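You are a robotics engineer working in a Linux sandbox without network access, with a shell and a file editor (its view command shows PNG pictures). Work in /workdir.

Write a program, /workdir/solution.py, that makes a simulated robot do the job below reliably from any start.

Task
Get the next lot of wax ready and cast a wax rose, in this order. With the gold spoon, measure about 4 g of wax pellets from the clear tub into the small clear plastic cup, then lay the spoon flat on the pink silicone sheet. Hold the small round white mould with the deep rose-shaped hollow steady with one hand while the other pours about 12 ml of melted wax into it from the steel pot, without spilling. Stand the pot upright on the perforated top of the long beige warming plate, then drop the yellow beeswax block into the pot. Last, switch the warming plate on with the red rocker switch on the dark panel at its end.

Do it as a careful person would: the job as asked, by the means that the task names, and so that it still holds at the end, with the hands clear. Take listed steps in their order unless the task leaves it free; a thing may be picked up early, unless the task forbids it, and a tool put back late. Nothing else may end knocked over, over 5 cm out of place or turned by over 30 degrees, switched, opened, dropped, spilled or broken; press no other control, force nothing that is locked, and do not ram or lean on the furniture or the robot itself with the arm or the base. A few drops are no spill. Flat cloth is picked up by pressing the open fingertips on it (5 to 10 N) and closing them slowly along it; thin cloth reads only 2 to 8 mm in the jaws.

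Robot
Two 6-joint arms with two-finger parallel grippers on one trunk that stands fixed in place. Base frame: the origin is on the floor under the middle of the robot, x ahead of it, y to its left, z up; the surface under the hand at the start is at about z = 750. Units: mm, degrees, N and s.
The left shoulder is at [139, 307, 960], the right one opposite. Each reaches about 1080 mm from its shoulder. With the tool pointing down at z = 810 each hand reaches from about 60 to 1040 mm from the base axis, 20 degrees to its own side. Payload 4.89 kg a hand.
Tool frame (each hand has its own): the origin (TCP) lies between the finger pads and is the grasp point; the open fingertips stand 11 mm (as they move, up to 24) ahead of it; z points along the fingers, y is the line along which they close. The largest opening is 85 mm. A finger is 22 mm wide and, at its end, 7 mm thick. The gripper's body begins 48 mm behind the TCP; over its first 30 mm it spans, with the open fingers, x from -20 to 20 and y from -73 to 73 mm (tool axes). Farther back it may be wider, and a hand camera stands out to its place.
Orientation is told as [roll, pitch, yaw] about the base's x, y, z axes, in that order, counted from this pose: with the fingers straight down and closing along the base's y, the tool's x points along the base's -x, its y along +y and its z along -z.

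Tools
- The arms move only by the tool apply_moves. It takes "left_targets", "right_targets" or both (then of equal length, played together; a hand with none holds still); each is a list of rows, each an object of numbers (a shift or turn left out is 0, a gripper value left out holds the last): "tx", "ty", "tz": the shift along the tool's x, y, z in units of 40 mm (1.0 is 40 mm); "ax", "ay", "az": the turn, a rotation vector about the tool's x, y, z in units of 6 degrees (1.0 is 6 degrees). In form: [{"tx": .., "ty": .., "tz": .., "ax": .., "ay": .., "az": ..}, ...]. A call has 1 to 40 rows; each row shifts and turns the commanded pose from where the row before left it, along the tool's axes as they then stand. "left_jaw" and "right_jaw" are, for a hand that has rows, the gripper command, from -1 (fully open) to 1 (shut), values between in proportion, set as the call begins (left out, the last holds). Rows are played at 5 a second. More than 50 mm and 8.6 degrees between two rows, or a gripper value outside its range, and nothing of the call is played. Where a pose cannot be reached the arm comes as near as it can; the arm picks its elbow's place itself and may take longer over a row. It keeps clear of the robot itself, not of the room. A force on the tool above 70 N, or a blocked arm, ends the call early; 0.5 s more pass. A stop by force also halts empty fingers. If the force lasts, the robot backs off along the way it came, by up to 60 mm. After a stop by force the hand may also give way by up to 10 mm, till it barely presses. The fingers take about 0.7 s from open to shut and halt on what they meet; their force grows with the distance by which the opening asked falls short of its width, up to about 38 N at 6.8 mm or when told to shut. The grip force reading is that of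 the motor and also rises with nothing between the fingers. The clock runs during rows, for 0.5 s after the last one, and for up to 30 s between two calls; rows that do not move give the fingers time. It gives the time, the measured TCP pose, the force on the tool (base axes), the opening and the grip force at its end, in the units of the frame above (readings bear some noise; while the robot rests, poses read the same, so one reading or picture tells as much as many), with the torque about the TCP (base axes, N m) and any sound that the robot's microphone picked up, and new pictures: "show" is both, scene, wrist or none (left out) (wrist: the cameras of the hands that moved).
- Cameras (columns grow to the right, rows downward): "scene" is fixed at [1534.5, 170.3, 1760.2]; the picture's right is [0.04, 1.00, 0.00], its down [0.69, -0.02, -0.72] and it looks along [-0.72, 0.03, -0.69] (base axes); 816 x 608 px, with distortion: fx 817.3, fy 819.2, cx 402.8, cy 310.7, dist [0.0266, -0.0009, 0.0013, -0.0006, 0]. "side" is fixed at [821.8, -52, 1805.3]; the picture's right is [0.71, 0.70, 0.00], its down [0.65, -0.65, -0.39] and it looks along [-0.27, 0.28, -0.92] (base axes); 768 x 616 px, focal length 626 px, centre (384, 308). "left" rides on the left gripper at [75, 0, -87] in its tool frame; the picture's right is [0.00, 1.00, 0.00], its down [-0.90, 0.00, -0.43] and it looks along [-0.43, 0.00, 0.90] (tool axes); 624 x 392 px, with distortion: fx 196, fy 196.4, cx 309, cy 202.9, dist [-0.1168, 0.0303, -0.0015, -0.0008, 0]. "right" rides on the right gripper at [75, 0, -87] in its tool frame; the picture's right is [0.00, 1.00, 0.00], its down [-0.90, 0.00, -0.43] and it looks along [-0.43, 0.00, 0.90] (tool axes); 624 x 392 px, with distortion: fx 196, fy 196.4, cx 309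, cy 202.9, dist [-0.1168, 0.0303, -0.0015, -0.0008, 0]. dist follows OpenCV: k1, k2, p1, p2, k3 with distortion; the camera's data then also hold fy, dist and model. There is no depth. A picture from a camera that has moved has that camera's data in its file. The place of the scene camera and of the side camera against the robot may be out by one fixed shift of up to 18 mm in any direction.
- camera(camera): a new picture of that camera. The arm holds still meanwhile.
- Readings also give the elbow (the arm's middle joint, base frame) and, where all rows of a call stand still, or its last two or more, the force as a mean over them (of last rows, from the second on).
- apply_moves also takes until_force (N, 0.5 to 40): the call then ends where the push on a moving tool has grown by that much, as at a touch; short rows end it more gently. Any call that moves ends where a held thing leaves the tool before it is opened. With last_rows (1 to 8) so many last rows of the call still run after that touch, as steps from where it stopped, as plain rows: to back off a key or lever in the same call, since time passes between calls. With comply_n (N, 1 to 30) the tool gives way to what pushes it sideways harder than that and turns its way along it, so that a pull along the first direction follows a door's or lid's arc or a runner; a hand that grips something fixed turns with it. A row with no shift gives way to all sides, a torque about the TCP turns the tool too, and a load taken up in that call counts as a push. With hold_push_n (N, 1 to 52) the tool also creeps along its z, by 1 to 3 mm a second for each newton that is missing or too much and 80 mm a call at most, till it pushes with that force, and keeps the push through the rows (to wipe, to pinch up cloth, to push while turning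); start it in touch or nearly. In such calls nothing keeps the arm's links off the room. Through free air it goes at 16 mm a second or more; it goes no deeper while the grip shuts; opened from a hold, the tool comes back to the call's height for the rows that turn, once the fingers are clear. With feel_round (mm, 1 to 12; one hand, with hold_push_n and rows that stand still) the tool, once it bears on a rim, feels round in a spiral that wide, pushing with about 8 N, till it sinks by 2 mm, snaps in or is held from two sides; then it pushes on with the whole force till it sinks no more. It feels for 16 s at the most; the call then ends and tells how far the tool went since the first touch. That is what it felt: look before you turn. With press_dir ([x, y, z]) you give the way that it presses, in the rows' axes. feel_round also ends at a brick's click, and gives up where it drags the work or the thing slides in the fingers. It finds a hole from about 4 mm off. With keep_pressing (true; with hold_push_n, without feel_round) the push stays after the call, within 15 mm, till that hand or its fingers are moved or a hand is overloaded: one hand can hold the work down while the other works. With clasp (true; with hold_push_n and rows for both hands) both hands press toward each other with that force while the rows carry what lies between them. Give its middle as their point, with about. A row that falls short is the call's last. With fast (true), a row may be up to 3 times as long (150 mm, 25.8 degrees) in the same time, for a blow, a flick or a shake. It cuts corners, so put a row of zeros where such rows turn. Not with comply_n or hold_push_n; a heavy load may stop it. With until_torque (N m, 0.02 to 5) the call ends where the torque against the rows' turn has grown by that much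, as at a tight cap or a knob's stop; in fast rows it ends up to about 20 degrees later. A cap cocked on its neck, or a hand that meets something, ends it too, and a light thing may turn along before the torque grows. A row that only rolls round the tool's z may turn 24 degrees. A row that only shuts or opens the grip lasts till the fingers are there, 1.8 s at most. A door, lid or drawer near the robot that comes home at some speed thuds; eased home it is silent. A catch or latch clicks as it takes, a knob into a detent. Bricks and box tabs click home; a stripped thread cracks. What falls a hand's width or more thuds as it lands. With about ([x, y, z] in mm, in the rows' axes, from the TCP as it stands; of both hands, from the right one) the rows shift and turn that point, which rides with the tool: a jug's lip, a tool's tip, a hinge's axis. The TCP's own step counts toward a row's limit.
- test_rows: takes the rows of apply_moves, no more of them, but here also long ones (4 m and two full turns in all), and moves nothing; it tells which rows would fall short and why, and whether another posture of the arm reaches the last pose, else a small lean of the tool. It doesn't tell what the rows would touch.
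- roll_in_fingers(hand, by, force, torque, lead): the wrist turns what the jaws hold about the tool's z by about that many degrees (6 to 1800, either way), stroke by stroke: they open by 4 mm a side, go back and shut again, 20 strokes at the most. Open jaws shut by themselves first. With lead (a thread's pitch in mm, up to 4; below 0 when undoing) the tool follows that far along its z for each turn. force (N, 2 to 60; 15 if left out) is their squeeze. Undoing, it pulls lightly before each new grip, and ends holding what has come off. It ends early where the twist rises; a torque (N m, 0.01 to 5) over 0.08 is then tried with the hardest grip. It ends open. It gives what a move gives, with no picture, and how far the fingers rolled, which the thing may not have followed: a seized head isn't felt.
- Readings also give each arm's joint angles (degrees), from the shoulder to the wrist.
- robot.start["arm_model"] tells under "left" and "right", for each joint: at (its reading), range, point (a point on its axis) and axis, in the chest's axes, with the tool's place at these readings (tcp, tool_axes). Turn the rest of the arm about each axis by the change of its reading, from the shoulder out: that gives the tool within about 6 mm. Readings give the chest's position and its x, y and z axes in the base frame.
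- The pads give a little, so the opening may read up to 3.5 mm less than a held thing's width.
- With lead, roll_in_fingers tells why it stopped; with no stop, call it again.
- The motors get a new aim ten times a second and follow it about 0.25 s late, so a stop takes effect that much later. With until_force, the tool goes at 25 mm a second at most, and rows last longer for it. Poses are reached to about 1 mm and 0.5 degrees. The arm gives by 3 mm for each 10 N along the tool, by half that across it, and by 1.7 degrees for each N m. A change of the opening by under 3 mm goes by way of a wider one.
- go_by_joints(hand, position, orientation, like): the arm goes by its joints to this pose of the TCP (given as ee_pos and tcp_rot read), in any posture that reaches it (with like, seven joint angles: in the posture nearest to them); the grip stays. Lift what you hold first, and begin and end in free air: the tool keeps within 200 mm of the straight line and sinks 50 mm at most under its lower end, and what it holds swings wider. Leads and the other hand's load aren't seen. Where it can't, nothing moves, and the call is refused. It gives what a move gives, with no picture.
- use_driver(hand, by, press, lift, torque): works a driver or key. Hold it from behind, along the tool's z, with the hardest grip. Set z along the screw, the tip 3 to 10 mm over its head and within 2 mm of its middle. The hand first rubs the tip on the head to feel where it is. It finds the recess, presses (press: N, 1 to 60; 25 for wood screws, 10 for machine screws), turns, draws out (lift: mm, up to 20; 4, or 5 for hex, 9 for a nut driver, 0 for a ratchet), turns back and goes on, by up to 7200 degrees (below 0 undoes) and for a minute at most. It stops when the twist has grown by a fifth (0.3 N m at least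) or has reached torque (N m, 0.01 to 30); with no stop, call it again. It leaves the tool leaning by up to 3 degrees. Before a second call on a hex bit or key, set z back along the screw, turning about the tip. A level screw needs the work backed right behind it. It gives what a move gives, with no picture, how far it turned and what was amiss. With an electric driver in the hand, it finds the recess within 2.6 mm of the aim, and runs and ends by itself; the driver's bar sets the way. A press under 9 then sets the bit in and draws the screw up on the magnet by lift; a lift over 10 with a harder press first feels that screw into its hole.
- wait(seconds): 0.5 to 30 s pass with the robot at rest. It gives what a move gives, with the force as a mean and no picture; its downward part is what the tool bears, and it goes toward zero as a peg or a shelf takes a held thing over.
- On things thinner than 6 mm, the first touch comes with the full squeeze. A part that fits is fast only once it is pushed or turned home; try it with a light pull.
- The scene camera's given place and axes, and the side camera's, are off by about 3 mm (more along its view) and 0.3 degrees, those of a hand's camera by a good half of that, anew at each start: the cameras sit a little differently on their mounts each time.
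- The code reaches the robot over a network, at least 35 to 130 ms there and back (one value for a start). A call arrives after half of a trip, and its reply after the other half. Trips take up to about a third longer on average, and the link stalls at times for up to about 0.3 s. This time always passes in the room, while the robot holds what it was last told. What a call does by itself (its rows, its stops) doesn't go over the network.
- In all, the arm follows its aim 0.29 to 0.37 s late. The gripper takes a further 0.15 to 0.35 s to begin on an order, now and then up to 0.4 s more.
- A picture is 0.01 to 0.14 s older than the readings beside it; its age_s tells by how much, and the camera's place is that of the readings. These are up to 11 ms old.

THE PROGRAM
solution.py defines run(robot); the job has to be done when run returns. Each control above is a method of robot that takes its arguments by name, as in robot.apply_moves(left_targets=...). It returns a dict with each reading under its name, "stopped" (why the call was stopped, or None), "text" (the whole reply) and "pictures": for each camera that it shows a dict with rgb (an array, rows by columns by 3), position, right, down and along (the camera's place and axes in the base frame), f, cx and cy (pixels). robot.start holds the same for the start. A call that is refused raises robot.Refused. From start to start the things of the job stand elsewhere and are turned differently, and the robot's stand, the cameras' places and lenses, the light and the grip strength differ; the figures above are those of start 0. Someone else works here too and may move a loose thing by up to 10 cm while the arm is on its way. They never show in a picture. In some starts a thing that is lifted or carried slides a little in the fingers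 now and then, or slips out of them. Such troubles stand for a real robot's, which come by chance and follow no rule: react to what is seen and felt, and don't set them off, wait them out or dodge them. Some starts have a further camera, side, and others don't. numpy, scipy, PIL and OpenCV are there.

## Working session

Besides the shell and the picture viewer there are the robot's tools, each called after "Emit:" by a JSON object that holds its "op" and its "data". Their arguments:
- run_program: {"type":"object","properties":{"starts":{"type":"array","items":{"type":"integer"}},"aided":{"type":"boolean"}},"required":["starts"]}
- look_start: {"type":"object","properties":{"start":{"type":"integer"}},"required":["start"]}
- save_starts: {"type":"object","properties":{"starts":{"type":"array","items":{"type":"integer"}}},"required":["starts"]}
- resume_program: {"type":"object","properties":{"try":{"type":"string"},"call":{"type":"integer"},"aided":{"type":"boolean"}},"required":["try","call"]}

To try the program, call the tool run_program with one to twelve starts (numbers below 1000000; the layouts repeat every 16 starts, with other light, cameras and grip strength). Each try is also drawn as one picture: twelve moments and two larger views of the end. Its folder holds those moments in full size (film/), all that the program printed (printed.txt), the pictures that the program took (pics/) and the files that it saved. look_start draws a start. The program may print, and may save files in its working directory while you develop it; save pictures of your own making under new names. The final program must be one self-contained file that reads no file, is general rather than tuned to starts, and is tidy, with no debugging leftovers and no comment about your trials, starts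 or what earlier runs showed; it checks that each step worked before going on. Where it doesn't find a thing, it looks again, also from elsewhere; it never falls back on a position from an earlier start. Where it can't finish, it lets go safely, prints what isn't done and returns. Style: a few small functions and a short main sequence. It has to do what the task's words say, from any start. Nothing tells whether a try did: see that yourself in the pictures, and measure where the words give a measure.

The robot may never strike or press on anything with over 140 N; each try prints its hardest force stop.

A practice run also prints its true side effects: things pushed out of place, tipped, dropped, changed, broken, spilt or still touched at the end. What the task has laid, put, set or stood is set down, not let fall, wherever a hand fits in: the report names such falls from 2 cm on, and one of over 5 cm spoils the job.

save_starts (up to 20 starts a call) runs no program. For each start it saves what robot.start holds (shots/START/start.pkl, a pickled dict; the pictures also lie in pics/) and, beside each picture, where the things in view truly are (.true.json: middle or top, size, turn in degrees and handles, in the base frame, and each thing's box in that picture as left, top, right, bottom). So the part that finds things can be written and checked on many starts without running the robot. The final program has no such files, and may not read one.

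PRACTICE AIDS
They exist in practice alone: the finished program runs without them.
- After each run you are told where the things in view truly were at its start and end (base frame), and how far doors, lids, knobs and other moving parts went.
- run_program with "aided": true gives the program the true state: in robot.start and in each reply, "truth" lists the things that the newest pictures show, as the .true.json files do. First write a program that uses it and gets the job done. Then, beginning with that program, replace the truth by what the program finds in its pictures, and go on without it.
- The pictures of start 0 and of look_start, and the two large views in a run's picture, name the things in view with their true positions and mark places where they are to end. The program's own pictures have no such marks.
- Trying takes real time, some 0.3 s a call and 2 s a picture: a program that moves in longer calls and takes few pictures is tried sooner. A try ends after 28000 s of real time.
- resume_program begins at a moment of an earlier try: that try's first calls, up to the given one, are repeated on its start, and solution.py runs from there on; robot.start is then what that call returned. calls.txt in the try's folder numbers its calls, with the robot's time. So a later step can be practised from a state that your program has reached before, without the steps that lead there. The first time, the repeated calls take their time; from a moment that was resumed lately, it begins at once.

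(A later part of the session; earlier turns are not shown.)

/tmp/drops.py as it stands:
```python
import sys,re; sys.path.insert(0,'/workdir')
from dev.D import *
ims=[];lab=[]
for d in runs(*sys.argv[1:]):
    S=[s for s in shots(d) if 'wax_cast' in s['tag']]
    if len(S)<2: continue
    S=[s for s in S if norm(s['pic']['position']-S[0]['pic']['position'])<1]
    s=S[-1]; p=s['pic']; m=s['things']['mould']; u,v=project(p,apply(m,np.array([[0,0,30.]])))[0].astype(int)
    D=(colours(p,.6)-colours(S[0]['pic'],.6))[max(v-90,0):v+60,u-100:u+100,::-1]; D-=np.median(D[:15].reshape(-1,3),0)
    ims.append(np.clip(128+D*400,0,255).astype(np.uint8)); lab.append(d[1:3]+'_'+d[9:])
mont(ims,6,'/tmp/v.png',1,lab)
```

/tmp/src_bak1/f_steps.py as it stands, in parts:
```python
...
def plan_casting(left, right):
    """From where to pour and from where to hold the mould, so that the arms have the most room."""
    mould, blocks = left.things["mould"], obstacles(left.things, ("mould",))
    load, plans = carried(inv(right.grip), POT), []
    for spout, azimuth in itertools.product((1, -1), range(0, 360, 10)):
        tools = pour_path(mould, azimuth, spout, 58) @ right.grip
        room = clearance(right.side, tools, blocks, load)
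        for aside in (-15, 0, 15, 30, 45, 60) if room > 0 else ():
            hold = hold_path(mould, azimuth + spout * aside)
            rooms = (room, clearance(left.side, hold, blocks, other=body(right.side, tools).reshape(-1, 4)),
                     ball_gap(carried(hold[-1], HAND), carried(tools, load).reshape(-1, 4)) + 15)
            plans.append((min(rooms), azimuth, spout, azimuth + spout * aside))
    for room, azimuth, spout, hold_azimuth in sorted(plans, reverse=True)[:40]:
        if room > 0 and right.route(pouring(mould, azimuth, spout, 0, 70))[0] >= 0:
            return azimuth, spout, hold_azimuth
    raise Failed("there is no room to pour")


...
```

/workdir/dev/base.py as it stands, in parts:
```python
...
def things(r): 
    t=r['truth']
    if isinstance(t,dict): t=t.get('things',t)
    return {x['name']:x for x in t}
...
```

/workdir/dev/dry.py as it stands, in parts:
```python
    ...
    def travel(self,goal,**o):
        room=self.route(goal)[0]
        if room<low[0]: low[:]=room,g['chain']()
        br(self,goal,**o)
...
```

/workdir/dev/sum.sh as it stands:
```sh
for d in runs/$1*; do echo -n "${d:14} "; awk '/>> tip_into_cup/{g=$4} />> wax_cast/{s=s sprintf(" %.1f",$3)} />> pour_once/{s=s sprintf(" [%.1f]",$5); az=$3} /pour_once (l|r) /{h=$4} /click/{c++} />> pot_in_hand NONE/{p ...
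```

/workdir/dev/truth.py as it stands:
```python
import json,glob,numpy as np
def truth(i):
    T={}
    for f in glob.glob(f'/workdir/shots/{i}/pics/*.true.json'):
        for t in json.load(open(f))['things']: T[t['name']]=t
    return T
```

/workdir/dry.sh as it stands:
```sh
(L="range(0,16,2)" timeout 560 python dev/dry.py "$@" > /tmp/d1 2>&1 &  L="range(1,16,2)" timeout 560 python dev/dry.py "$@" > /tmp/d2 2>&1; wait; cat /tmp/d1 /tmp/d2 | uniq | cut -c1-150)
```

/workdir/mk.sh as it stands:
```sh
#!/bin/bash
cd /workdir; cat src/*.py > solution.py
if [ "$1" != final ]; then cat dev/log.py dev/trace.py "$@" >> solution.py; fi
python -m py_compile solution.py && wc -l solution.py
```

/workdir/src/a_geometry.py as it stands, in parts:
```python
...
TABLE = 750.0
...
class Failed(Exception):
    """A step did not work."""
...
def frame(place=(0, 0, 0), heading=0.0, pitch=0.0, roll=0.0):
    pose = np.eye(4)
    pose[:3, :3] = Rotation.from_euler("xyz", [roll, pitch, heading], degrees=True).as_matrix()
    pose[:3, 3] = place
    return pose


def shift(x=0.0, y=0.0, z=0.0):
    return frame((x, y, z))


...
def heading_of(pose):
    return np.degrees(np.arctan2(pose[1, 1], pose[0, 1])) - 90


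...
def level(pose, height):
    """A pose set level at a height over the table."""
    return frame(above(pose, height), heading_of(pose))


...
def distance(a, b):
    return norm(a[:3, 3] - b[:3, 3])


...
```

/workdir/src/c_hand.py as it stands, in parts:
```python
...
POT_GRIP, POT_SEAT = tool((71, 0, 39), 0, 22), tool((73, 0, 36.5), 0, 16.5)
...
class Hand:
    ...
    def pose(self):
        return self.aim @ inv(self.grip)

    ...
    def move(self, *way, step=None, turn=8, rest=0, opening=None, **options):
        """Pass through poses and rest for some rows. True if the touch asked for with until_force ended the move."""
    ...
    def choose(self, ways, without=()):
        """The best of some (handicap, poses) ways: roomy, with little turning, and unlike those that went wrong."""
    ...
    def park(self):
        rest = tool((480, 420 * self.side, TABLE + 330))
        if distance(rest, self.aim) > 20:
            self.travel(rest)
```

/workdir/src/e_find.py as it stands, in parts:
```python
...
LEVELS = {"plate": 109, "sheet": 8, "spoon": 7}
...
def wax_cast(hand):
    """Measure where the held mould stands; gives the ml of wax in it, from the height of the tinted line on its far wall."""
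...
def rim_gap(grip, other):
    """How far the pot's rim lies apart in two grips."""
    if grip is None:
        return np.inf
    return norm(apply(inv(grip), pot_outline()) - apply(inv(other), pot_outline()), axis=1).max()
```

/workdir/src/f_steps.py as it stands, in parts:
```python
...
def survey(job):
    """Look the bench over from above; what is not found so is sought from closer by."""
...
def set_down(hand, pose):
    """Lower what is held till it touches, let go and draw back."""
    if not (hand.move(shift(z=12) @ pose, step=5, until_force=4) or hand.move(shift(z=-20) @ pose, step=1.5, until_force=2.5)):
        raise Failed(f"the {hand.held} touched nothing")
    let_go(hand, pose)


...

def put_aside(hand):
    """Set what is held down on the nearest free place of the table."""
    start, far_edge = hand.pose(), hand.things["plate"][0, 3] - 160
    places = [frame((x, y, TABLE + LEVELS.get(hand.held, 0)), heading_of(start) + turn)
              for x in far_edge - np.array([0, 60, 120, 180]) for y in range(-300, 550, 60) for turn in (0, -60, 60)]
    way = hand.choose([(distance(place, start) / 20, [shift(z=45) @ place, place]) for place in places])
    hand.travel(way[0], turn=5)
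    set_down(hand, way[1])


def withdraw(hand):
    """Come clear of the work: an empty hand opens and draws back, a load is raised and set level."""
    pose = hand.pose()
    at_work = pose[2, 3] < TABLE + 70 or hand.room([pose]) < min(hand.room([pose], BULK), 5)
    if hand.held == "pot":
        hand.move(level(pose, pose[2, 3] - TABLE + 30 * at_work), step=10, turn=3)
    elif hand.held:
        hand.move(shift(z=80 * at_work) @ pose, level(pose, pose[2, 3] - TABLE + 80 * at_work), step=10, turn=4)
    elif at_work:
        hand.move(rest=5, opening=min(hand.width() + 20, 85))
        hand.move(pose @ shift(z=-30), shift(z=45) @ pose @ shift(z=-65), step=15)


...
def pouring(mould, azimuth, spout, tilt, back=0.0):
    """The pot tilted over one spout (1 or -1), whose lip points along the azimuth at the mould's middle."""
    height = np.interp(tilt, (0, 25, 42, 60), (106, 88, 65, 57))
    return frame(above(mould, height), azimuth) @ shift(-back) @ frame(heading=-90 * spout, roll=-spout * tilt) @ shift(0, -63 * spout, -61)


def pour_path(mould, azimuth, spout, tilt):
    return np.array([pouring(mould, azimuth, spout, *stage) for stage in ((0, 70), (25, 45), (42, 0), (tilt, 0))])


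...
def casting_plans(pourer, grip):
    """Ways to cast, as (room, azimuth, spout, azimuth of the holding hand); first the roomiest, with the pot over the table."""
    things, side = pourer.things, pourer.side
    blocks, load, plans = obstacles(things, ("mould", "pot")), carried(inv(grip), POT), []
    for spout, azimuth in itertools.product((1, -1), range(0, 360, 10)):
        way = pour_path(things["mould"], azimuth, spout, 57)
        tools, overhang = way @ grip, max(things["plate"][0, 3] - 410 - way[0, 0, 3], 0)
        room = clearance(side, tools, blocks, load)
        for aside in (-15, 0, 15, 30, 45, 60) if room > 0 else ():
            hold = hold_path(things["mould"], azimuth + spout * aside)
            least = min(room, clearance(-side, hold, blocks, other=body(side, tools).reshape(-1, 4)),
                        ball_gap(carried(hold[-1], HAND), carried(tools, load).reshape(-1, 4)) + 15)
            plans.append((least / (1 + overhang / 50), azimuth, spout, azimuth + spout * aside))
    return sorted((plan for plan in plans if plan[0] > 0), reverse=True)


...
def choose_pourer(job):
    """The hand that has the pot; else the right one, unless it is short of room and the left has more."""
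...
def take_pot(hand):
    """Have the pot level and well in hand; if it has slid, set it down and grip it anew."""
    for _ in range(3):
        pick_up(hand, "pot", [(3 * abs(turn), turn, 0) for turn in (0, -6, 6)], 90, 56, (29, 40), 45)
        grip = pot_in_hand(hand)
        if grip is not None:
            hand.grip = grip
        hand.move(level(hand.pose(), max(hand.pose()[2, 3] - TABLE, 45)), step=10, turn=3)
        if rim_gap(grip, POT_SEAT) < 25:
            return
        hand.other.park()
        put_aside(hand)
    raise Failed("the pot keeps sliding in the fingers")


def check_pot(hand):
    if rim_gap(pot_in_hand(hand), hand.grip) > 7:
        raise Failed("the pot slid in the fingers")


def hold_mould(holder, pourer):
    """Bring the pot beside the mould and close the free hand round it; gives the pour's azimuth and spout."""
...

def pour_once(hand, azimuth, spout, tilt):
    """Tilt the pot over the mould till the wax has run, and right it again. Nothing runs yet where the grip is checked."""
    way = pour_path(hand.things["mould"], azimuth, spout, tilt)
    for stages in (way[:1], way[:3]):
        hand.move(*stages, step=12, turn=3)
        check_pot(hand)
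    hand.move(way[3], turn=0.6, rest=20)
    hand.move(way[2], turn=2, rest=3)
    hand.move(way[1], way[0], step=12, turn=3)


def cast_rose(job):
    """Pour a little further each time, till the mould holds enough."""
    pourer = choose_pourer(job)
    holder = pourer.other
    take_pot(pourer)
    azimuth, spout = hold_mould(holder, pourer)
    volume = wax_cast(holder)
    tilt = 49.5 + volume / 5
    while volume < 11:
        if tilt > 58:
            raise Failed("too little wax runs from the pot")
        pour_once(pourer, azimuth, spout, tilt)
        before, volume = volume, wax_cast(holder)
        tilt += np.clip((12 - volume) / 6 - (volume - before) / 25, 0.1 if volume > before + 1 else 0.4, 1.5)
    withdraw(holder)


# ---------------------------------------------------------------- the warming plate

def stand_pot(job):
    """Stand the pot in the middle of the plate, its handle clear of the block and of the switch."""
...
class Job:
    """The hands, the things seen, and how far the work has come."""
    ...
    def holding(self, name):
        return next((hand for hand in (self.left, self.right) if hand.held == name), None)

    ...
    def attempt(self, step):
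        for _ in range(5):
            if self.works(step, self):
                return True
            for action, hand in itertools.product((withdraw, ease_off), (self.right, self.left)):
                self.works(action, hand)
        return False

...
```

View /tmp/v.png

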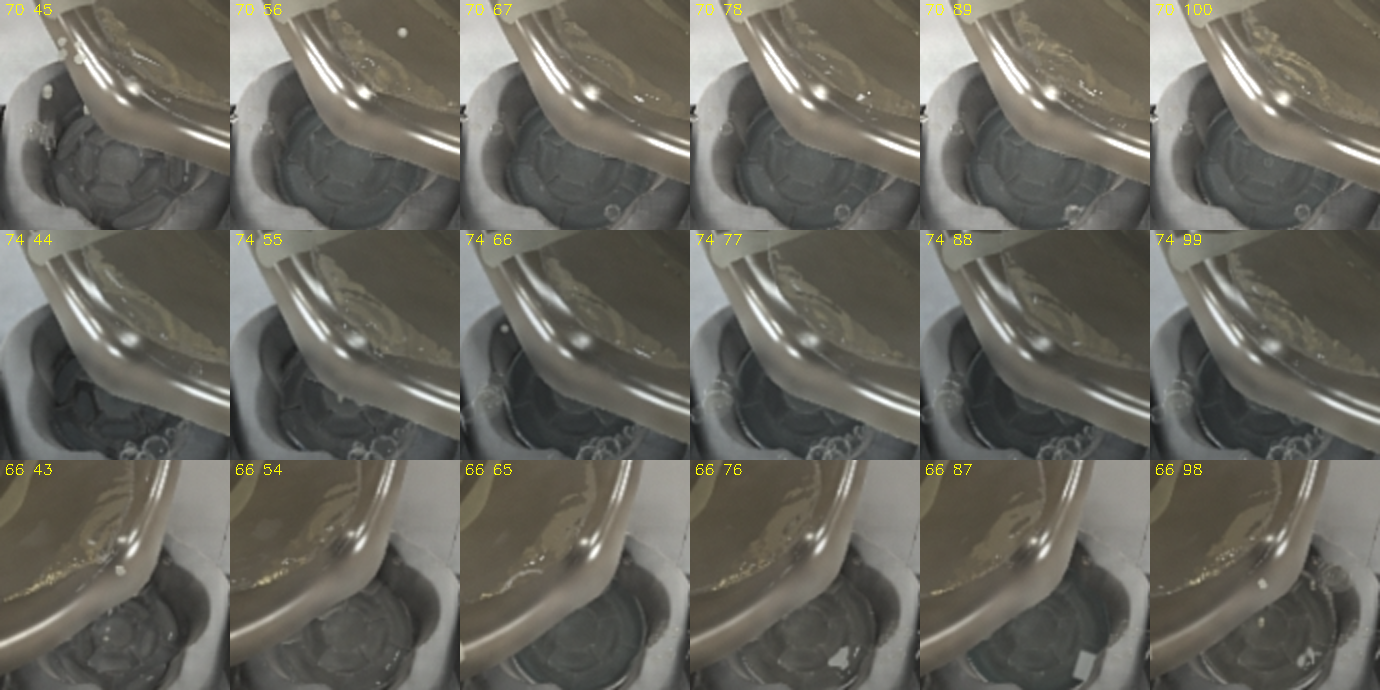

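```bash
cd /workdir; python - <<'E'
p='src/f_steps.py'; s=open(p).read()
def rep(a,b,new):
    global s
    old=s[s.index(a):s.index(b)]; s=s.replace(old,new)
rep("def pour_once(","# ---------------------------------------------------------------- the warming plate",'''def pour_once(hand, azimuth, spout, tilt):
    """Tilt the pot over the mould till the wax all but runs, dip it briefly to the given tilt, and right it again."""
    mould = hand.things["mould"]
    upright, leaning, over, dipped = pour_path(mould, azimuth, spout, tilt)
    brink = pouring(mould, azimuth, spout, tilt - 6)
    for stages in ([upright], [leaning, over]):
        hand.move(*stages, step=12, turn=3)
        check_pot(hand)
    hand.move(brink, turn=1.5, rest=7)
    hand.move(dipped, dipped, brink, over, turn=2.2, rest=4)
    hand.move(leaning, upright, step=12, turn=3)


def cast_rose(job):
    """Pour in dips of a few ml, each set by what the last one gave, till the mould holds enough."""
    pourer = choose_pourer(job)
    holder = pourer.other
    take_pot(pourer)
    azimuth, spout = hold_mould(holder, pourer)
    volume = wax_cast(holder)
    tilt = 52 + volume / 5
    while volume < 11:
        if tilt > 60:
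            raise Failed("too little wax runs from the pot")
        pour_once(pourer, azimuth, spout, tilt)
        before, volume = volume, wax_cast(holder)
        tilt += np.clip((min(12 - volume, 3.5) - 0.7 * (volume - before)) / 1.5, -0.4, 1.2)
    withdraw(holder)


''')
s=s.replace("spout, 57)","spout, 58)")
rep("def put_aside(","def withdraw(",'''def put_aside(hand):
    """Set what is held down on the nearest free place of the table."""
    start, far_edge, height = hand.pose(), hand.things["plate"][0, 3] - 160, TABLE + LEVELS.get(hand.held, 0)
    below = np.clip(start[:2, 3], (far_edge - 220, -300), (far_edge, 540))
    spots = [below, *itertools.product(far_edge - np.array([0, 60, 120, 180]), range(-300, 550, 60))]
    places = [frame((x, y, height), heading_of(start) + turn) for x, y in spots for turn in (0, -60, 60)]
    hover = shift(z=np.clip(start[2, 3] - height, 12, 45))
    way = hand.choose([(distance(place, start) / 20, [hover @ place, place]) for place in places])
    hand.travel(way[0], turn=5)
    set_down(hand, way[1])


''')
s=s.replace('''        hand.move(level(hand.pose(), max(hand.pose()[2, 3] - TABLE, 45)), step=10, turn=3)
        if rim_gap(grip, POT_SEAT) < 25:
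            return
''','''        seated = rim_gap(grip, POT_SEAT) < 25
        hand.move(level(hand.pose(), max(hand.pose()[2, 3] - TABLE, 45 if seated else 12)), step=10, turn=3)
        if seated:
            return
''')
open(p,'w').write(s)
E
./mk.sh; cat dev/dry.py
```

```text
1145 solution.py
"""kinematic dry run of solution.py with true places"""
import sys,os,pickle,copy,numpy as np; sys.path.insert(0,'/workdir/dev')
from truth import truth
src=open('/workdir/solution.py').read()
DROOP=float(os.environ.get('DROOP',-5.5))
def dry(i,seed=None):
    os.makedirs(f'/tmp/dry/start{i}',exist_ok=True); os.chdir(f'/tmp/dry/start{i}')
    if os.path.exists('log.txt'): os.remove('log.txt')
    g={}; exec(src,g); frame,DOWN,shift=g['frame'],g['DOWN'],g['shift']; Rotation=g['Rotation']
    T=copy.deepcopy(truth(i)); T['red warming plate switch']=dict(name='red warming plate switch',handles=[np.array(T['warming plate top']['top'])+[60,169,-73]])
    if seed is not None:
        rng=np.random.default_rng(seed*100+i); L=['tub of wax pellets','steel melting pot','white rose mould','yellow beeswax block','gold wax spoon','small weighing cup']
        def discs(n):
            t=T[n]; d=np.array([np.cos(np.radians(t['yaw'])),np.sin(np.radians(t['yaw']))]); c=np.array(t['centre'][:2])
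            return {'steel melting pot':[(c-41*d,74),(c+90*d,30),(c+130*d,25),(c-130*d,25)],'gold wax spoon':[(c+k*d,15) for k in(-60,-30,0,30,60)]}.get(n,[(c,t['size'][0]/2)])
        for n in rng.permutation(L)[:2]:
            old=dict(T[n])
            for k in range(200):
                a=rng.uniform(0,6.3); T[n]['centre']=list(np.array(old['centre'])+rng.uniform(50,100)*np.array([np.cos(a),np.sin(a),0])); T[n]['yaw']=old['yaw']+rng.uniform(-25,25)
                if all(300<c[0]-r and c[0]+r<(T['warming plate top']['top'][0]-85) and c[1]+r<640 for c,r in discs(n)) and all(np.linalg.norm(c-d)>r+s+20 for m in L if m!=n for c,r in discs(n) for d,s in discs(m)): break
            else: T[n]=old
    st=pickle.load(open(f'/workdir/shots/{i}/start.pkl','rb'))
    class R:
        class Refused(Exception): pass
        start=st; t=0; w={'left':85,'right':85}; spare=99
        P={h:frame(st[h+'_ee_pos'])@DOWN for h in('left','right')}
        def apply_moves(s,**kw):
            h='left' if 'left_targets' in kw else 'right'; c=g['chain'].__call__() if 0 else ''; f=sys._getframe()
            while f: c+=f.f_code.co_name+' '+str(f.f_locals.get('name','') if f.f_code.co_name=='pick_up' else ''); f=f.f_back
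            rows=kw[h+'_targets']; assert 0<len(rows)<=40; Ps=[s.P[h]]; stop=None
            if kw.get('until_force') in (2.5,8): rows=rows[:len(rows)//2]; stop='as much as was asked'
            for r in rows:
                t=np.array([r.get(k,0) for k in('tx','ty','tz')])*40; a=np.array([r.get(k,0) for k in('ax','ay','az')])*6
                assert np.linalg.norm(t)<50 and np.linalg.norm(a)<8.6
                M=np.eye(4); M[:3,3]=t; M[:3,:3]=Rotation.from_rotvec(a,degrees=True).as_matrix(); Ps.append(Ps[-1]@M)
            s.P[h]=Ps[-1]; s.t+=.6+.2*len(rows); s.spare=min(s.spare,g['posture'](1 if h=='left' else -1,np.array(Ps))[0])
            if h+'_jaw' in kw:
                w=(1-kw[h+'_jaw'])*42.5; s.w[h]=max(w,(4.3 if 'spoon' in c else 36 if 'pot' in c else 29) if 'pick_up' in c else 66 if 'hold_mould' in c else 0)
            j=g['PROXY'].job
            if j.holding('pot'):
                p=s.P[j.holding('pot').name]@np.linalg.inv(j.holding('pot').grip); T['steel melting pot'].update(centre=list((p@[41,0,38,1])[:3]),yaw=g['heading_of'](p),foot_top_z=[p[2,3],0])
            r=dict(stopped=stop,text='click' if kw.get('until_force')==8 else '',time_s=round(s.t,1),truth=list(copy.deepcopy(T).values()))
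            for k in s.P: r.update({k+'_ee_pos':s.P[k][:3,3].round(1).tolist(),k+'_tcp_rot':Rotation.from_matrix((s.P[k]@DOWN)[:3,:3]).as_euler('xyz',degrees=True).round(2).tolist(),k+'_gripper_width':s.w[k],k+'_grip_force':0,k+'_wrist_force':[0,0,0],k+'_joint angles':[1]*7})
            if 'show' in kw: r['pictures']={h:dict(st['pictures'][h],rgb=np.zeros((4,4,3),np.uint8))}
            return r
    def tpose(name):
        P=g['true_pose'](name,T[g['NAMES'][name]]); return P
    g['find']=lambda name,pics,things: tpose(name)
    g['find_close']=lambda name,pic,things: things[name] if name in things else tpose(name)
    def sag(hand): hand.look(); return g['POT_SEAT']
    g['pot_in_hand']=sag; cnt=[0,0]
    def spoonful(hand):
        hand.look(); f=sys._getframe(1); n=f.f_code.co_name; cnt[0]+=n=='tip_into_cup'
        return min(1.2,4.1-g['PROXY'].job.grams) if n=='scoop' or n=='tip_into_cup' and cnt[0]%2 else 0
    def wax(hand): hand.look(); cnt[1]+=1; return 4.*(cnt[1]-1)
    g['spoonful']=spoonful; g['wax_cast']=wax
    pc=g['plan_casting']; plan=[]
    def plan_casting(r):
        l=r.other; x=pc(r); m=l.things['mould']; B=g['obstacles'](l.things,('mould',)); tools=g['pour_path'](m,x[0],x[1],57)@r.grip; load=g['carried'](np.linalg.inv(r.grip),g['POT'])
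        plan[:]=[r.name,*x,round(g['clearance'](r.side,tools,B,load)),round(g['clearance'](l.side,g['hold_path'](m,x[2]),B,other=g['body'](r.side,tools).reshape(-1,4)))]; return x
    g['plan_casting']=plan_casting
    if os.path.exists('/workdir/dev/dry_patch.py'): exec(open('/workdir/dev/dry_patch.py').read(),g)
    low=[99,'']; br=g['Hand'].travel
    def travel(self,goal,**o):
        room=self.route(goal)[0]
        if room<low[0]: low[:]=room,g['chain']()
        br(self,goal,**o)
    g['Hand'].travel=travel
    import time; t=time.time(); r=R(); g['run'](r); print(i,seed,'t %.0f cpu %.1f spare %.0f room %.0f %s'%(r.t,time.time()-t,r.spare,low[0],low[1][14:40]),plan)
if __name__=='__main__':
    for seed in ([int(a) for a in sys.argv[1:]] or [None]):
        for i in eval(os.environ.get('L','range(16)')): dry(i,seed)
```

```bash
cd /workdir; bash dry.sh 2>&1 | cut -c1-110 | tail -18; cat > dev/exp5.py <<'E'

# ======== mass balance: cast, then tip the pot out
def real_run(robot):
    job = Job(robot); survey(job); job.attempt(cast_rose)
    pourer = job.holding('pot'); pourer.other.park()
    spots = [(x, y) for x in (420, 500, 580) for y in range(-400, 450, 100) if norm(job.things['mould'][:2, 3] - (x, y)) > 170 and all(norm(job.things[k][:2, 3] - (x, y)) > 110 for k in ('cup', 'tub'))]
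    ways = [(0, [frame((x, y, TABLE + 260), az - 90 * s, 0, -s * a) @ shift(0, -63 * s, -61) for a in (0, 30, 60, 80, 98)]) for x, y in spots for az in range(0, 360, 20) for s in (1, -1)]
    way = pourer.choose(ways); pourer.travel(way[0], turn=5); pourer.move(*way[1:], turn=3, rest=40)
E
./mk.sh dev/exp5.py
```

```text
0 None t 354 cpu 2.5 spare 9 room 30 survey ['right', 40, 1, 85, 33, 22]
2 None t 337 cpu 2.7 spare 10 room 22 drop_block/take_block/pick ['left', 350, -1, 290, 43, 24]
4 None t 381 cpu 3.6 spare 12 room 30 survey ['left', 190, 1, 250, 25, 24]
6 None t 383 cpu 3.8 spare 10 room 19 stand_pot ['right', 20, 1, 65, 63, 21]
8 None t 361 cpu 4.4 spare 6 room 13 stand_pot ['right', 20, 1, 65, 67, 23]
10 None t 354 cpu 3.9 spare 13 room 21 stand_pot ['right', 20, 1, 65, 29, 20]
12 None t 340 cpu 3.4 spare 16 room 30 survey ['right', 20, 1, 65, 41, 23]
14 None t 367 cpu 3.9 spare 8 room 16 stand_pot ['right', 20, 1, 80, 32, 5]
1 None t 360 cpu 2.5 spare 11 room 30 survey ['right', 110, -1, 65, 16, 9]
3 None t 365 cpu 3.6 spare 13 room 30 switch_on/approach ['left', 190, 1, 250, 32, 26]
5 None t 331 cpu 4.4 spare 16 room 19 stand_pot ['left', 320, -1, 275, 32, 23]
7 None t 389 cpu 4.0 spare 7 room 27 stand_pot ['left', 190, 1, 250, 29, 14]
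9 None t 355 cpu 3.8 spare 7 room 30 switch_on/approach ['left', 190, 1, 250, 26, 11]
11 None t 354 cpu 4.9 spare 10 room 28 stand_pot ['left', 190, 1, 250, 43, 20]
13 None t 362 cpu 3.1 spare 14 room 30 survey ['right', 0, 1, 45, 34, 23]
15 None t 332 cpu 3.2 spare 16 room 30 survey ['right', 0, 1, 45, 35, 23]
1153 solution.py
```

Emit:
{"op": "run_program", "data": {"starts": [53,81,83,85,89,91,94,90], "aided": true}}

```text
start 53: the program ran to its end; ended at 213 s after 73 calls; force stops 0; side effects: melting pot tipped; spilled 73 ml or g; melting pot is still touched; something was spilt; picture: runs/022_start53/film.png
truly, at the start (base frame, mm): gold wax spoon middle [548.0, 517.0, 753.0], turned 42.0 degrees; tub of wax pellets middle [557.0, 308.0, 785.0], turned -74.0 degrees; small weighing cup middle [508.0, 184.0, 773.0], turned -155.0 degrees; pink silicone mould sheet middle [849.0, 475.0, 754.0], turned -89.0 degrees; steel melting pot middle [500.0, -90.0, 788.0], turned -90.0 degrees; white rose mould middle [364.0, -251.0, 768.0], turned -128.0 degrees; warming plate top top [776.0, 248.0, 859.0], turned -90.0 degrees; yellow beeswax block middle [366.0, 108.0, 758.0], turned -130.0 degrees; white wax petal middle [741.0, 621.0, 771.0], turned -73.0 degrees; warming plate middle [788.0, 263.0, 804.0], turned -88.0 degrees; white petal veiner middle [741.0, 621.0, 760.0], turned -73.0 degrees
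truly, at the end (base frame, mm): gold wax spoon middle [548.0, 517.0, 753.0], turned 42.0 degrees; tub of wax pellets middle [557.0, 308.0, 785.0], turned -74.0 degrees; small weighing cup middle [508.0, 184.0, 773.0], turned -155.0 degrees; pink silicone mould sheet middle [849.0, 475.0, 754.0], turned -89.0 degrees; steel melting pot middle [397.0, 37.0, 1076.0], turned 110.0 degrees; white rose mould middle [363.0, -251.0, 768.0], turned -128.0 degrees; warming plate top top [776.0, 248.0, 859.0], turned -90.0 degrees; yellow beeswax block middle [366.0, 108.0, 758.0], turned -130.0 degrees; warming plate plug middle [774.0, -558.0, 807.0], turned -90.0 degrees; dial middle [800.0, -390.0, 798.0], turned to 0.0 degrees (shut 0.0, open 355.0); warming plate cord middle [699.0, -240.0, 757.0]; kitchen timer middle [800.0, -390.0, 767.0], turned -90.0 degrees
truly, parts that move: fan button slides from 0 (shut) to 2 (open) mm: -0 at the start, -0 to -0 on the way, -0 at the end; dial turns from 0 (shut) to 355 (open) degrees: 0 at the start, 0 to 0 on the way, 0 at the end; ring clamp screw turns from 0 (shut) to 360 (open) degrees: 0 at the start, 0 to 0 on the way, 0 at the end; microscope carriage slides from 0 (shut) to 85 (open) mm: 0.1 at the start, 0.1 to 0.1 on the way, 0.1 at the end; sprung tweezer leaf turns from 0 (shut) to 6 (open) degrees: -0 at the start, -0 to -0 on the way, -0 at the end; fan rotor turns from 0 (shut) to 360 (open) degrees: 0 at the start, 0 to 0 on the way, 0 at the end

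start 81: the program ran to its end; ended at 204 s after 66 calls; force stops 0; side effects: melting pot tipped; spilled 74 ml or g; melting pot is still touched; something was spilt; picture: runs/022_start81/film.png
truly, at the start (base frame, mm): gold wax spoon middle [407.0, 460.0, 753.0], turned 149.0 degrees; tub of wax pellets middle [585.0, 543.0, 785.0], turned 124.0 degrees; small weighing cup middle [380.0, 225.0, 773.0], turned 115.0 degrees; pink silicone mould sheet middle [850.0, 475.0, 754.0], turned -89.0 degrees; steel melting pot middle [470.0, -83.0, 788.0], turned -90.0 degrees; white rose mould middle [627.0, -298.0, 768.0], turned -108.0 degrees; warming plate top top [777.0, 247.0, 859.0], turned -90.0 degrees; yellow beeswax block middle [489.0, 193.0, 758.0], turned 85.0 degrees; red warming plate switch middle [837.0, 412.0, 781.0], turned to -10.0 degrees (shut -10.0, open 10.0); fan button middle [804.0, 41.0, 779.0], slid to -0.0 (shut 0.0, open 2.0); blue hand fan middle [825.0, 47.0, 768.0], turned -74.0 degrees; warming plate cord middle [699.0, -240.0, 757.0]; fan rotor middle [873.0, 61.0, 768.0], turned to 0.0 degrees (shut 0.0, open 360.0); warming plate middle [788.0, 263.0, 804.0], turned -88.0 degrees
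truly, at the end (base frame, mm): gold wax spoon middle [407.0, 460.0, 753.0], turned 149.0 degrees; tub of wax pellets middle [585.0, 543.0, 785.0], turned 124.0 degrees; small weighing cup middle [380.0, 225.0, 773.0], turned 115.0 degrees; pink silicone mould sheet middle [850.0, 475.0, 754.0], turned -89.0 degrees; steel melting pot middle [460.0, 111.0, 1076.0], turned -170.0 degrees; white rose mould middle [629.0, -299.0, 768.0], turned -107.0 degrees; warming plate top top [777.0, 247.0, 859.0], turned -90.0 degrees; yellow beeswax block middle [489.0, 193.0, 758.0], turned 85.0 degrees; red warming plate switch middle [837.0, 412.0, 781.0], turned to -10.0 degrees (shut -10.0, open 10.0); warming plate middle [788.0, 263.0, 804.0], turned -88.0 degrees
truly, parts that move: red warming plate switch turns from -10 (shut) to 10 (open) degrees: -10 at the start, -10 to -10 on the way, -10 at the end; fan button slides from 0 (shut) to 2 (open) mm: -0 at the start, -0 to -0 on the way, -0 at the end; fan rotor turns from 0 (shut) to 360 (open) degrees: 0 at the start, 0 to 0 on the way, 0 at the end; dial turns from 0 (shut) to 355 (open) degrees: 0 at the start, 0 to 0 on the way, 0 at the end; ring clamp screw turns from 0 (shut) to 360 (open) degrees: 0 at the start, 0 to 0 on the way, 0 at the end; microscope carriage slides from 0 (shut) to 85 (open) mm: 0.1 at the start, 0.1 to 0.1 on the way, 0.1 at the end; sprung tweezer leaf turns from 0 (shut) to 6 (open) degrees: -0 at the start, -0 to -0 on the way, -0 at the end; wick case lid turns from 0 (shut) to 125 (open) degrees: -0 at the start, -0 to -0 on the way, -0 at the end

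start 83: the program ran to its end; ended at 211 s after 73 calls; force stops 0; side effects: melting pot tipped; spilled 72 ml or g; melting pot is still touched; something was spilt; picture: runs/022_start83/film.png
truly, at the start (base frame, mm): gold wax spoon middle [386.0, 268.0, 753.0], turned 47.0 degrees; tub of wax pellets middle [433.0, 557.0, 785.0], turned -58.0 degrees; small weighing cup middle [585.0, 162.0, 773.0], turned 107.0 degrees; pink silicone mould sheet middle [850.0, 525.0, 754.0], turned -89.0 degrees; steel melting pot middle [553.0, -52.0, 788.0], turned -96.0 degrees; white rose mould middle [450.0, -280.0, 768.0], turned -144.0 degrees; warming plate top top [777.0, 297.0, 859.0], turned -90.0 degrees; yellow beeswax block middle [379.0, 80.0, 758.0], turned -103.0 degrees; red warming plate switch middle [837.0, 462.0, 781.0], turned to -10.0 degrees (shut -10.0, open 10.0); warming plate cord middle [699.0, -190.0, 757.0]; fan button middle [804.0, 91.0, 779.0], slid to -0.0 (shut 0.0, open 2.0); warming plate middle [788.0, 313.0, 804.0], turned -88.0 degrees; blue hand fan middle [825.0, 97.0, 768.0], turned -74.0 degrees; dial middle [800.0, -340.0, 798.0], turned to 0.0 degrees (shut 0.0, open 355.0)
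truly, at the end (base frame, mm): gold wax spoon middle [386.0, 268.0, 753.0], turned 47.0 degrees; tub of wax pellets middle [433.0, 557.0, 785.0], turned -58.0 degrees; small weighing cup middle [585.0, 162.0, 773.0], turned 107.0 degrees; pink silicone mould sheet middle [850.0, 525.0, 754.0], turned -89.0 degrees; steel melting pot middle [406.0, -59.0, 1075.0], turned 91.0 degrees; white rose mould middle [451.0, -280.0, 768.0], turned -144.0 degrees; warming plate top top [777.0, 297.0, 859.0], turned -90.0 degrees; yellow beeswax block middle [379.0, 80.0, 758.0], turned -103.0 degrees; red warming plate switch middle [837.0, 462.0, 781.0], turned to -10.0 degrees (shut -10.0, open 10.0); warming plate plug middle [773.0, -508.0, 807.0], turned -90.0 degrees; dial middle [800.0, -340.0, 798.0], turned to 0.0 degrees (shut 0.0, open 355.0)
truly, parts that move: red warming plate switch turns from -10 (shut) to 10 (open) degrees: -10 at the start, -10 to -10 on the way, -10 at the end; fan button slides from 0 (shut) to 2 (open) mm: -0 at the start, -0 to -0 on the way, -0 at the end; dial turns from 0 (shut) to 355 (open) degrees: 0 at the start, 0 to 0 on the way, 0 at the end; microscope carriage slides from 0 (shut) to 85 (open) mm: 0.1 at the start, 0.1 to 0.1 on the way, 0.1 at the end; sprung tweezer leaf turns from 0 (shut) to 6 (open) degrees: -0 at the start, -0 to -0 on the way, -0 at the end; fan rotor turns from 0 (shut) to 360 (open) degrees: 0 at the start, 0 to 0 on the way, 0 at the end; wick case lid turns from 0 (shut) to 125 (open) degrees: -0 at the start, -0 to -0 on the way, -0 at the end

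start 85: the program ran to its end; ended at 212 s after 72 calls; force stops 0; side effects: melting pot tipped; spilled 73 ml or g; melting pot is still touched; something was spilt; picture: runs/022_start85/film.png
truly, at the start (base frame, mm): gold wax spoon middle [548.0, 517.0, 753.0], turned 42.0 degrees; tub of wax pellets middle [557.0, 308.0, 785.0], turned -74.0 degrees; small weighing cup middle [508.0, 184.0, 773.0], turned -155.0 degrees; pink silicone mould sheet middle [849.0, 475.0, 754.0], turned -89.0 degrees; steel melting pot middle [500.0, -90.0, 788.0], turned -90.0 degrees; white rose mould middle [364.0, -251.0, 768.0], turned -128.0 degrees; warming plate top top [776.0, 248.0, 859.0], turned -90.0 degrees; yellow beeswax block middle [366.0, 108.0, 758.0], turned -130.0 degrees; red warming plate switch middle [837.0, 412.0, 781.0], turned to -10.0 degrees (shut -10.0, open 10.0); warming plate middle [788.0, 263.0, 804.0], turned -88.0 degrees; white wax petal middle [741.0, 621.0, 771.0], turned -73.0 degrees; white petal veiner middle [741.0, 621.0, 760.0], turned -73.0 degrees; orange modelling tool middle [817.0, 589.0, 760.0], turned -132.0 degrees; hot plate knob middle [785.0, 688.0, 773.0], turned to 0.0 degrees (shut 0.0, open 240.0)
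truly, at the end (base frame, mm): gold wax spoon middle [548.0, 517.0, 753.0], turned 42.0 degrees; tub of wax pellets middle [557.0, 308.0, 785.0], turned -74.0 degrees; small weighing cup middle [508.0, 184.0, 773.0], turned -155.0 degrees; pink silicone mould sheet middle [849.0, 475.0, 754.0], turned -89.0 degrees; steel melting pot middle [437.0, 139.0, 1073.0], turned 51.0 degrees; white rose mould middle [364.0, -251.0, 768.0], turned -128.0 degrees; warming plate top top [776.0, 248.0, 859.0], turned -90.0 degrees; yellow beeswax block middle [366.0, 108.0, 758.0], turned -130.0 degrees; red warming plate switch middle [837.0, 412.0, 781.0], turned to -10.0 degrees (shut -10.0, open 10.0); warming plate plug middle [774.0, -558.0, 807.0], turned -90.0 degrees; dial middle [800.0, -390.0, 798.0], turned to 0.0 degrees (shut 0.0, open 355.0); warming plate cord middle [699.0, -240.0, 757.0]; warming plate middle [788.0, 263.0, 804.0], turned -88.0 degrees; kitchen timer middle [800.0, -390.0, 767.0], turned -90.0 degrees
truly, parts that move: red warming plate switch turns from -10 (shut) to 10 (open) degrees: -10 at the start, -10 to -10 on the way, -10 at the end; hot plate knob turns from 0 (shut) to 240 (open) degrees: 0 at the start, 0 to 0 on the way, 0 at the end; fan button slides from 0 (shut) to 2 (open) mm: -0 at the start, -0 to -0 on the way, -0 at the end; dial turns from 0 (shut) to 355 (open) degrees: 0 at the start, 0 to 0 on the way, 0 at the end; microscope carriage slides from 0 (shut) to 85 (open) mm: 0.1 at the start, 0.1 to 0.1 on the way, 0.1 at the end; sprung tweezer leaf turns from 0 (shut) to 6 (open) degrees: -0 at the start, -0 to -0 on the way, -0 at the end; fan rotor turns from 0 (shut) to 360 (open) degrees: 0 at the start, 0 to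 0 on the way, 0 at the end

start 89: the program ran to its end; ended at 202 s after 72 calls; force stops 0; side effects: melting pot tipped; spilled 73 ml or g; melting pot is still touched; something was spilt; picture: runs/022_start89/film.png
truly, at the start (base frame, mm): gold wax spoon middle [657.0, 250.0, 753.0], turned -50.0 degrees; tub of wax pellets middle [634.0, 517.0, 785.0], turned -137.0 degrees; small weighing cup middle [652.0, 121.0, 773.0], turned -27.0 degrees; pink silicone mould sheet middle [899.0, 475.0, 754.0], turned -89.0 degrees; steel melting pot middle [601.0, -236.0, 788.0], turned 111.0 degrees; white rose mould middle [407.0, -284.0, 768.0], turned -176.0 degrees; warming plate top top [826.0, 248.0, 859.0], turned -90.0 degrees; yellow beeswax block middle [438.0, 245.0, 758.0], turned -100.0 degrees; red warming plate switch middle [887.0, 412.0, 781.0], turned to -10.0 degrees (shut -10.0, open 10.0); white wax petal middle [791.0, 621.0, 771.0], turned -73.0 degrees; warming plate middle [838.0, 263.0, 804.0], turned -88.0 degrees; white petal veiner middle [791.0, 621.0, 760.0], turned -73.0 degrees; orange modelling tool middle [867.0, 589.0, 760.0], turned -132.0 degrees; hot plate knob middle [835.0, 688.0, 773.0], turned to 0.0 degrees (shut 0.0, open 240.0)
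truly, at the end (base frame, mm): gold wax spoon middle [657.0, 250.0, 753.0], turned -50.0 degrees; tub of wax pellets middle [634.0, 517.0, 785.0], turned -137.0 degrees; small weighing cup middle [652.0, 121.0, 773.0], turned -27.0 degrees; pink silicone mould sheet middle [899.0, 475.0, 754.0], turned -89.0 degrees; steel melting pot middle [394.0, -68.0, 1077.0], turned 111.0 degrees; white rose mould middle [407.0, -284.0, 768.0], turned -177.0 degrees; warming plate top top [826.0, 248.0, 859.0], turned -90.0 degrees; yellow beeswax block middle [438.0, 245.0, 758.0], turned -100.0 degrees; red warming plate switch middle [887.0, 412.0, 781.0], turned to -10.0 degrees (shut -10.0, open 10.0)
truly, parts that move: red warming plate switch turns from -10 (shut) to 10 (open) degrees: -10 at the start, -10 to -10 on the way, -10 at the end; hot plate knob turns from 0 (shut) to 240 (open) degrees: 0 at the start, 0 to 0 on the way, 0 at the end; dial turns from 0 (shut) to 355 (open) degrees: 0 at the start, 0 to 0 on the way, 0 at the end; microscope carriage slides from 0 (shut) to 85 (open) mm: 0.1 at the start, 0.1 to 0.1 on the way, 0.1 at the end; sprung tweezer leaf turns from 0 (shut) to 6 (open) degrees: -0 at the start, -0 to -0 on the way, -0 at the end; fan button slides from 0 (shut) to 2 (open) mm: -0 at the start, -0 to -0 on the way, -0 at the end; top drawer unit drawer slides from 0 (shut) to 535 (open) mm: 0 at the start, 0 to 0 on the way, 0 at the end; fan rotor turns from 0 (shut) to 360 (open) degrees: 0 at the start, 0 to 0 on the way, 0 at the end

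start 91: the program ran to its end; ended at 213 s after 73 calls; force stops 0; side effects: melting pot tipped; spilled 74 ml or g; melting pot is still touched; something was spilt; picture: runs/022_start91/film.png
truly, at the start (base frame, mm): gold wax spoon middle [498.0, 595.0, 753.0], turned 143.0 degrees; tub of wax pellets middle [580.0, 327.0, 785.0], turned 172.0 degrees; small weighing cup middle [577.0, 156.0, 773.0], turned 168.0 degrees; pink silicone mould sheet middle [850.0, 525.0, 754.0], turned -89.0 degrees; steel melting pot middle [449.0, -9.0, 788.0], turned 163.0 degrees; white rose mould middle [458.0, -205.0, 768.0], turned -73.0 degrees; warming plate top top [777.0, 297.0, 859.0], turned -90.0 degrees; yellow beeswax block middle [496.0, 215.0, 758.0], turned 56.0 degrees; red warming plate switch middle [837.0, 462.0, 781.0], turned to -10.0 degrees (shut -10.0, open 10.0); warming plate cord middle [699.0, -190.0, 757.0]; fan button middle [804.0, 91.0, 779.0], slid to -0.0 (shut 0.0, open 2.0); warming plate middle [788.0, 313.0, 804.0], turned -88.0 degrees; blue hand fan middle [825.0, 97.0, 768.0], turned -74.0 degrees
truly, at the end (base frame, mm): gold wax spoon middle [498.0, 595.0, 753.0], turned 143.0 degrees; tub of wax pellets middle [580.0, 327.0, 785.0], turned 172.0 degrees; small weighing cup middle [577.0, 156.0, 773.0], turned 168.0 degrees; pink silicone mould sheet middle [850.0, 525.0, 754.0], turned -89.0 degrees; steel melting pot middle [396.0, 33.0, 1077.0], turned 110.0 degrees; white rose mould middle [456.0, -204.0, 768.0], turned -72.0 degrees; warming plate top top [777.0, 297.0, 859.0], turned -90.0 degrees; yellow beeswax block middle [496.0, 215.0, 758.0], turned 56.0 degrees; red warming plate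 switch middle [837.0, 462.0, 781.0], turned to -10.0 degrees (shut -10.0, open 10.0); warming plate plug middle [773.0, -508.0, 807.0], turned -90.0 degrees; dial middle [800.0, -340.0, 798.0], turned to 0.0 degrees (shut 0.0, open 355.0)
truly, parts that move: red warming plate switch turns from -10 (shut) to 10 (open) degrees: -10 at the start, -10 to -10 on the way, -10 at the end; fan button slides from 0 (shut) to 2 (open) mm: -0 at the start, -0 to -0 on the way, -0 at the end; dial turns from 0 (shut) to 355 (open) degrees: 0 at the start, 0 to 0 on the way, 0 at the end; ring clamp screw turns from 0 (shut) to 360 (open) degrees: 0 at the start, 0 to 0 on the way, 0 at the end; microscope carriage slides from 0 (shut) to 85 (open) mm: 0.1 at the start, 0.1 to 0.1 on the way, 0.1 at the end; sprung tweezer leaf turns from 0 (shut) to 6 (open) degrees: -0 at the start, -0 to -0 on the way, -0 at the end; fan rotor turns from 0 (shut) to 360 (open) degrees: 0 at the start, 0 to 0 on the way, 0 at the end; wick case lid turns from 0 (shut) to 125 (open) degrees: -0 at the start, -0 to -0 on the way, -0 at the end

start 94: the program ran to its end; ended at 201 s after 72 calls; force stops 0; side effects: melting pot tipped; spilled 74 ml or g; melting pot is still touched; something was spilt; picture: runs/022_start94/film.png
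truly, at the start (base frame, mm): gold wax spoon middle [447.0, 224.0, 753.0], turned 164.0 degrees; tub of wax pellets middle [473.0, 437.0, 785.0], turned -160.0 degrees; small weighing cup middle [652.0, 90.0, 773.0], turned -159.0 degrees; pink silicone mould sheet middle [900.0, 475.0, 754.0], turned -89.0 degrees; steel melting pot middle [479.0, -221.0, 788.0], turned -80.0 degrees; white rose mould middle [673.0, -76.0, 768.0], turned 9.0 degrees; warming plate top top [827.0, 247.0, 859.0], turned -90.0 degrees; yellow beeswax block middle [451.0, 90.0, 758.0], turned 68.0 degrees; red warming plate switch middle [887.0, 412.0, 781.0], turned to -10.0 degrees (shut -10.0, open 10.0); fan button middle [854.0, 41.0, 779.0], slid to -0.0 (shut 0.0, open 2.0); white wax petal middle [791.0, 621.0, 771.0], turned -73.0 degrees; warming plate cord middle [749.0, -240.0, 757.0]; white petal veiner middle [791.0, 621.0, 760.0], turned -73.0 degrees; blue hand fan middle [875.0, 47.0, 768.0], turned -74.0 degrees
truly, at the end (base frame, mm): gold wax spoon middle [447.0, 224.0, 753.0], turned 164.0 degrees; tub of wax pellets middle [473.0, 437.0, 785.0], turned -160.0 degrees; small weighing cup middle [652.0, 90.0, 773.0], turned -159.0 degrees; pink silicone mould sheet middle [900.0, 475.0, 754.0], turned -89.0 degrees; steel melting pot middle [407.0, -441.0, 1074.0], turned -91.0 degrees; white rose mould middle [671.0, -76.0, 768.0], turned 8.0 degrees; warming plate top top [827.0, 247.0, 859.0], turned -90.0 degrees; yellow beeswax block middle [451.0, 90.0, 758.0], turned 68.0 degrees; red warming plate switch middle [887.0, 412.0, 781.0], turned to -10.0 degrees (shut -10.0, open 10.0)
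truly, parts that move: red warming plate switch turns from -10 (shut) to 10 (open) degrees: -10 at the start, -10 to -10 on the way, -10 at the end; fan button slides from 0 (shut) to 2 (open) mm: -0 at the start, -0 to -0 on the way, -0 at the end; dial turns from 0 (shut) to 355 (open) degrees: 0 at the start, 0 to 0 on the way, 0 at the end; ring clamp screw turns from 0 (shut) to 360 (open) degrees: 0 at the start, 0 to 0 on the way, 0 at the end; microscope carriage slides from 0 (shut) to 85 (open) mm: 0.1 at the start, 0.1 to 0.1 on the way, 0.1 at the end; fan rotor turns from 0 (shut) to 360 (open) degrees: 0 at the start, 0 to 0 on the way, 0 at the end; wick case lid turns from 0 (shut) to 125 (open) degrees: -0 at the start, -0 to -0 on the way, -0 at the end

start 90: the program ran to its end; ended at 208 s after 73 calls; force stops 0; side effects: melting pot tipped; spilled 73 ml or g; melting pot is still touched; something was spilt; picture: runs/022_start90/film.png
truly, at the start (base frame, mm): gold wax spoon middle [490.0, 263.0, 753.0], turned 144.0 degrees; tub of wax pellets middle [467.0, 514.0, 785.0], turned 170.0 degrees; small weighing cup middle [598.0, 424.0, 773.0], turned 154.0 degrees; pink silicone mould sheet middle [799.0, 475.0, 754.0], turned -89.0 degrees; steel melting pot middle [519.0, 25.0, 788.0], turned 94.0 degrees; white rose mould middle [434.0, -336.0, 768.0], turned -44.0 degrees; warming plate top top [726.0, 248.0, 859.0], turned -90.0 degrees; yellow beeswax block middle [326.0, -108.0, 758.0], turned 62.0 degrees; warming plate middle [738.0, 263.0, 804.0], turned -88.0 degrees; white wax petal middle [691.0, 621.0, 771.0], turned -73.0 degrees; white petal veiner middle [691.0, 621.0, 760.0], turned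 -73.0 degrees; orange modelling tool middle [767.0, 589.0, 760.0], turned -132.0 degrees
truly, at the end (base frame, mm): gold wax spoon middle [490.0, 263.0, 753.0], turned 144.0 degrees; tub of wax pellets middle [467.0, 514.0, 785.0], turned 170.0 degrees; small weighing cup middle [598.0, 424.0, 773.0], turned 154.0 degrees; pink silicone mould sheet middle [799.0, 475.0, 754.0], turned -89.0 degrees; steel melting pot middle [422.0, -144.0, 1074.0], turned -70.0 degrees; white rose mould middle [433.0, -336.0, 768.0], turned -44.0 degrees; warming plate top top [726.0, 248.0, 859.0], turned -90.0 degrees; yellow beeswax block middle [326.0, -108.0, 758.0], turned 62.0 degrees; warming plate cord middle [649.0, -240.0, 757.0]; warming plate middle [738.0, 263.0, 804.0], turned -88.0 degrees; white wax petal middle [691.0, 621.0, 771.0], turned -73.0 degrees; white petal veiner middle [691.0, 621.0, 760.0], turned -73.0 degrees
truly, parts that move: fan button slides from 0 (shut) to 2 (open) mm: -0 at the start, -0 to -0 on the way, -0 at the end; fan rotor turns from 0 (shut) to 360 (open) degrees: 0 at the start, 0 to 0 on the way, 0 at the end; dial turns from 0 (shut) to 355 (open) degrees: 0 at the start, 0 to 0 on the way, 0 at the end; hot plate knob turns from 0 (shut) to 240 (open) degrees: 0 at the start, 0 to 0 on the way, 0 at the end; ring clamp screw turns from 0 (shut) to 360 (open) degrees: 0 at the start, 0 to 0 on the way, 0 at the end; microscope carriage slides from 0 (shut) to 85 (open) mm: 0.1 at the start, 0.1 to 0.1 on the way, 0.1 at the end; sprung tweezer leaf turns from 0 (shut) to 6 (open) degrees: -0 at the start, -0 to -0 on the way, -0 at the end
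```

```bash
cd /workdir; bash dev/sum.sh 022; python /tmp/drops.py 022
```

```text
53 g  l 200  0.0 [52.0] 0.0 [53.2] 2.8 [54.2] 6.1 [55.0] 8.1 [56.2] 12.6 clicks 0 unseated 0 failed 0
81 g  r 110  0.0 [52.0] 1.9 [53.2] 4.1 [54.4] 7.7 [55.1] 11.0 clicks 0 unseated 0 failed 0
83 g  l 190  0.0 [52.0] 0.0 [53.2] 2.6 [54.3] 6.1 [55.0] 7.9 [56.2] 12.9 clicks 0 unseated 0 failed 0
85 g  l 320  0.0 [52.0] 0.0 [53.2] 4.3 [53.5] 6.5 [54.7] 9.7 [54.7] 12.3 clicks 0 unseated 0 failed 0
89 g  l 190  0.0 [52.0] 1.5 [53.2] 3.0 [54.4] 6.8 [55.0] 8.8 [56.2] 12.6 clicks 0 unseated 0 failed 0
90 g  r 20  0.0 [52.0] 1.7 [53.2] 3.2 [54.4] 6.5 [55.2] 9.7 [55.2] 11.7 clicks 0 unseated 0 failed 0
91 g  l 200  0.0 [52.0] 0.0 [53.2] 3.2 [54.0] 6.3 [54.9] 8.8 [55.9] 11.3 clicks 0 unseated 0 failed 0
94 g  r 0  0.0 [52.0] 0.0 [53.2] 3.2 [54.0] 5.7 [55.2] 8.1 [56.4] 11.0 clicks 0 unseated 0 failed 0
```

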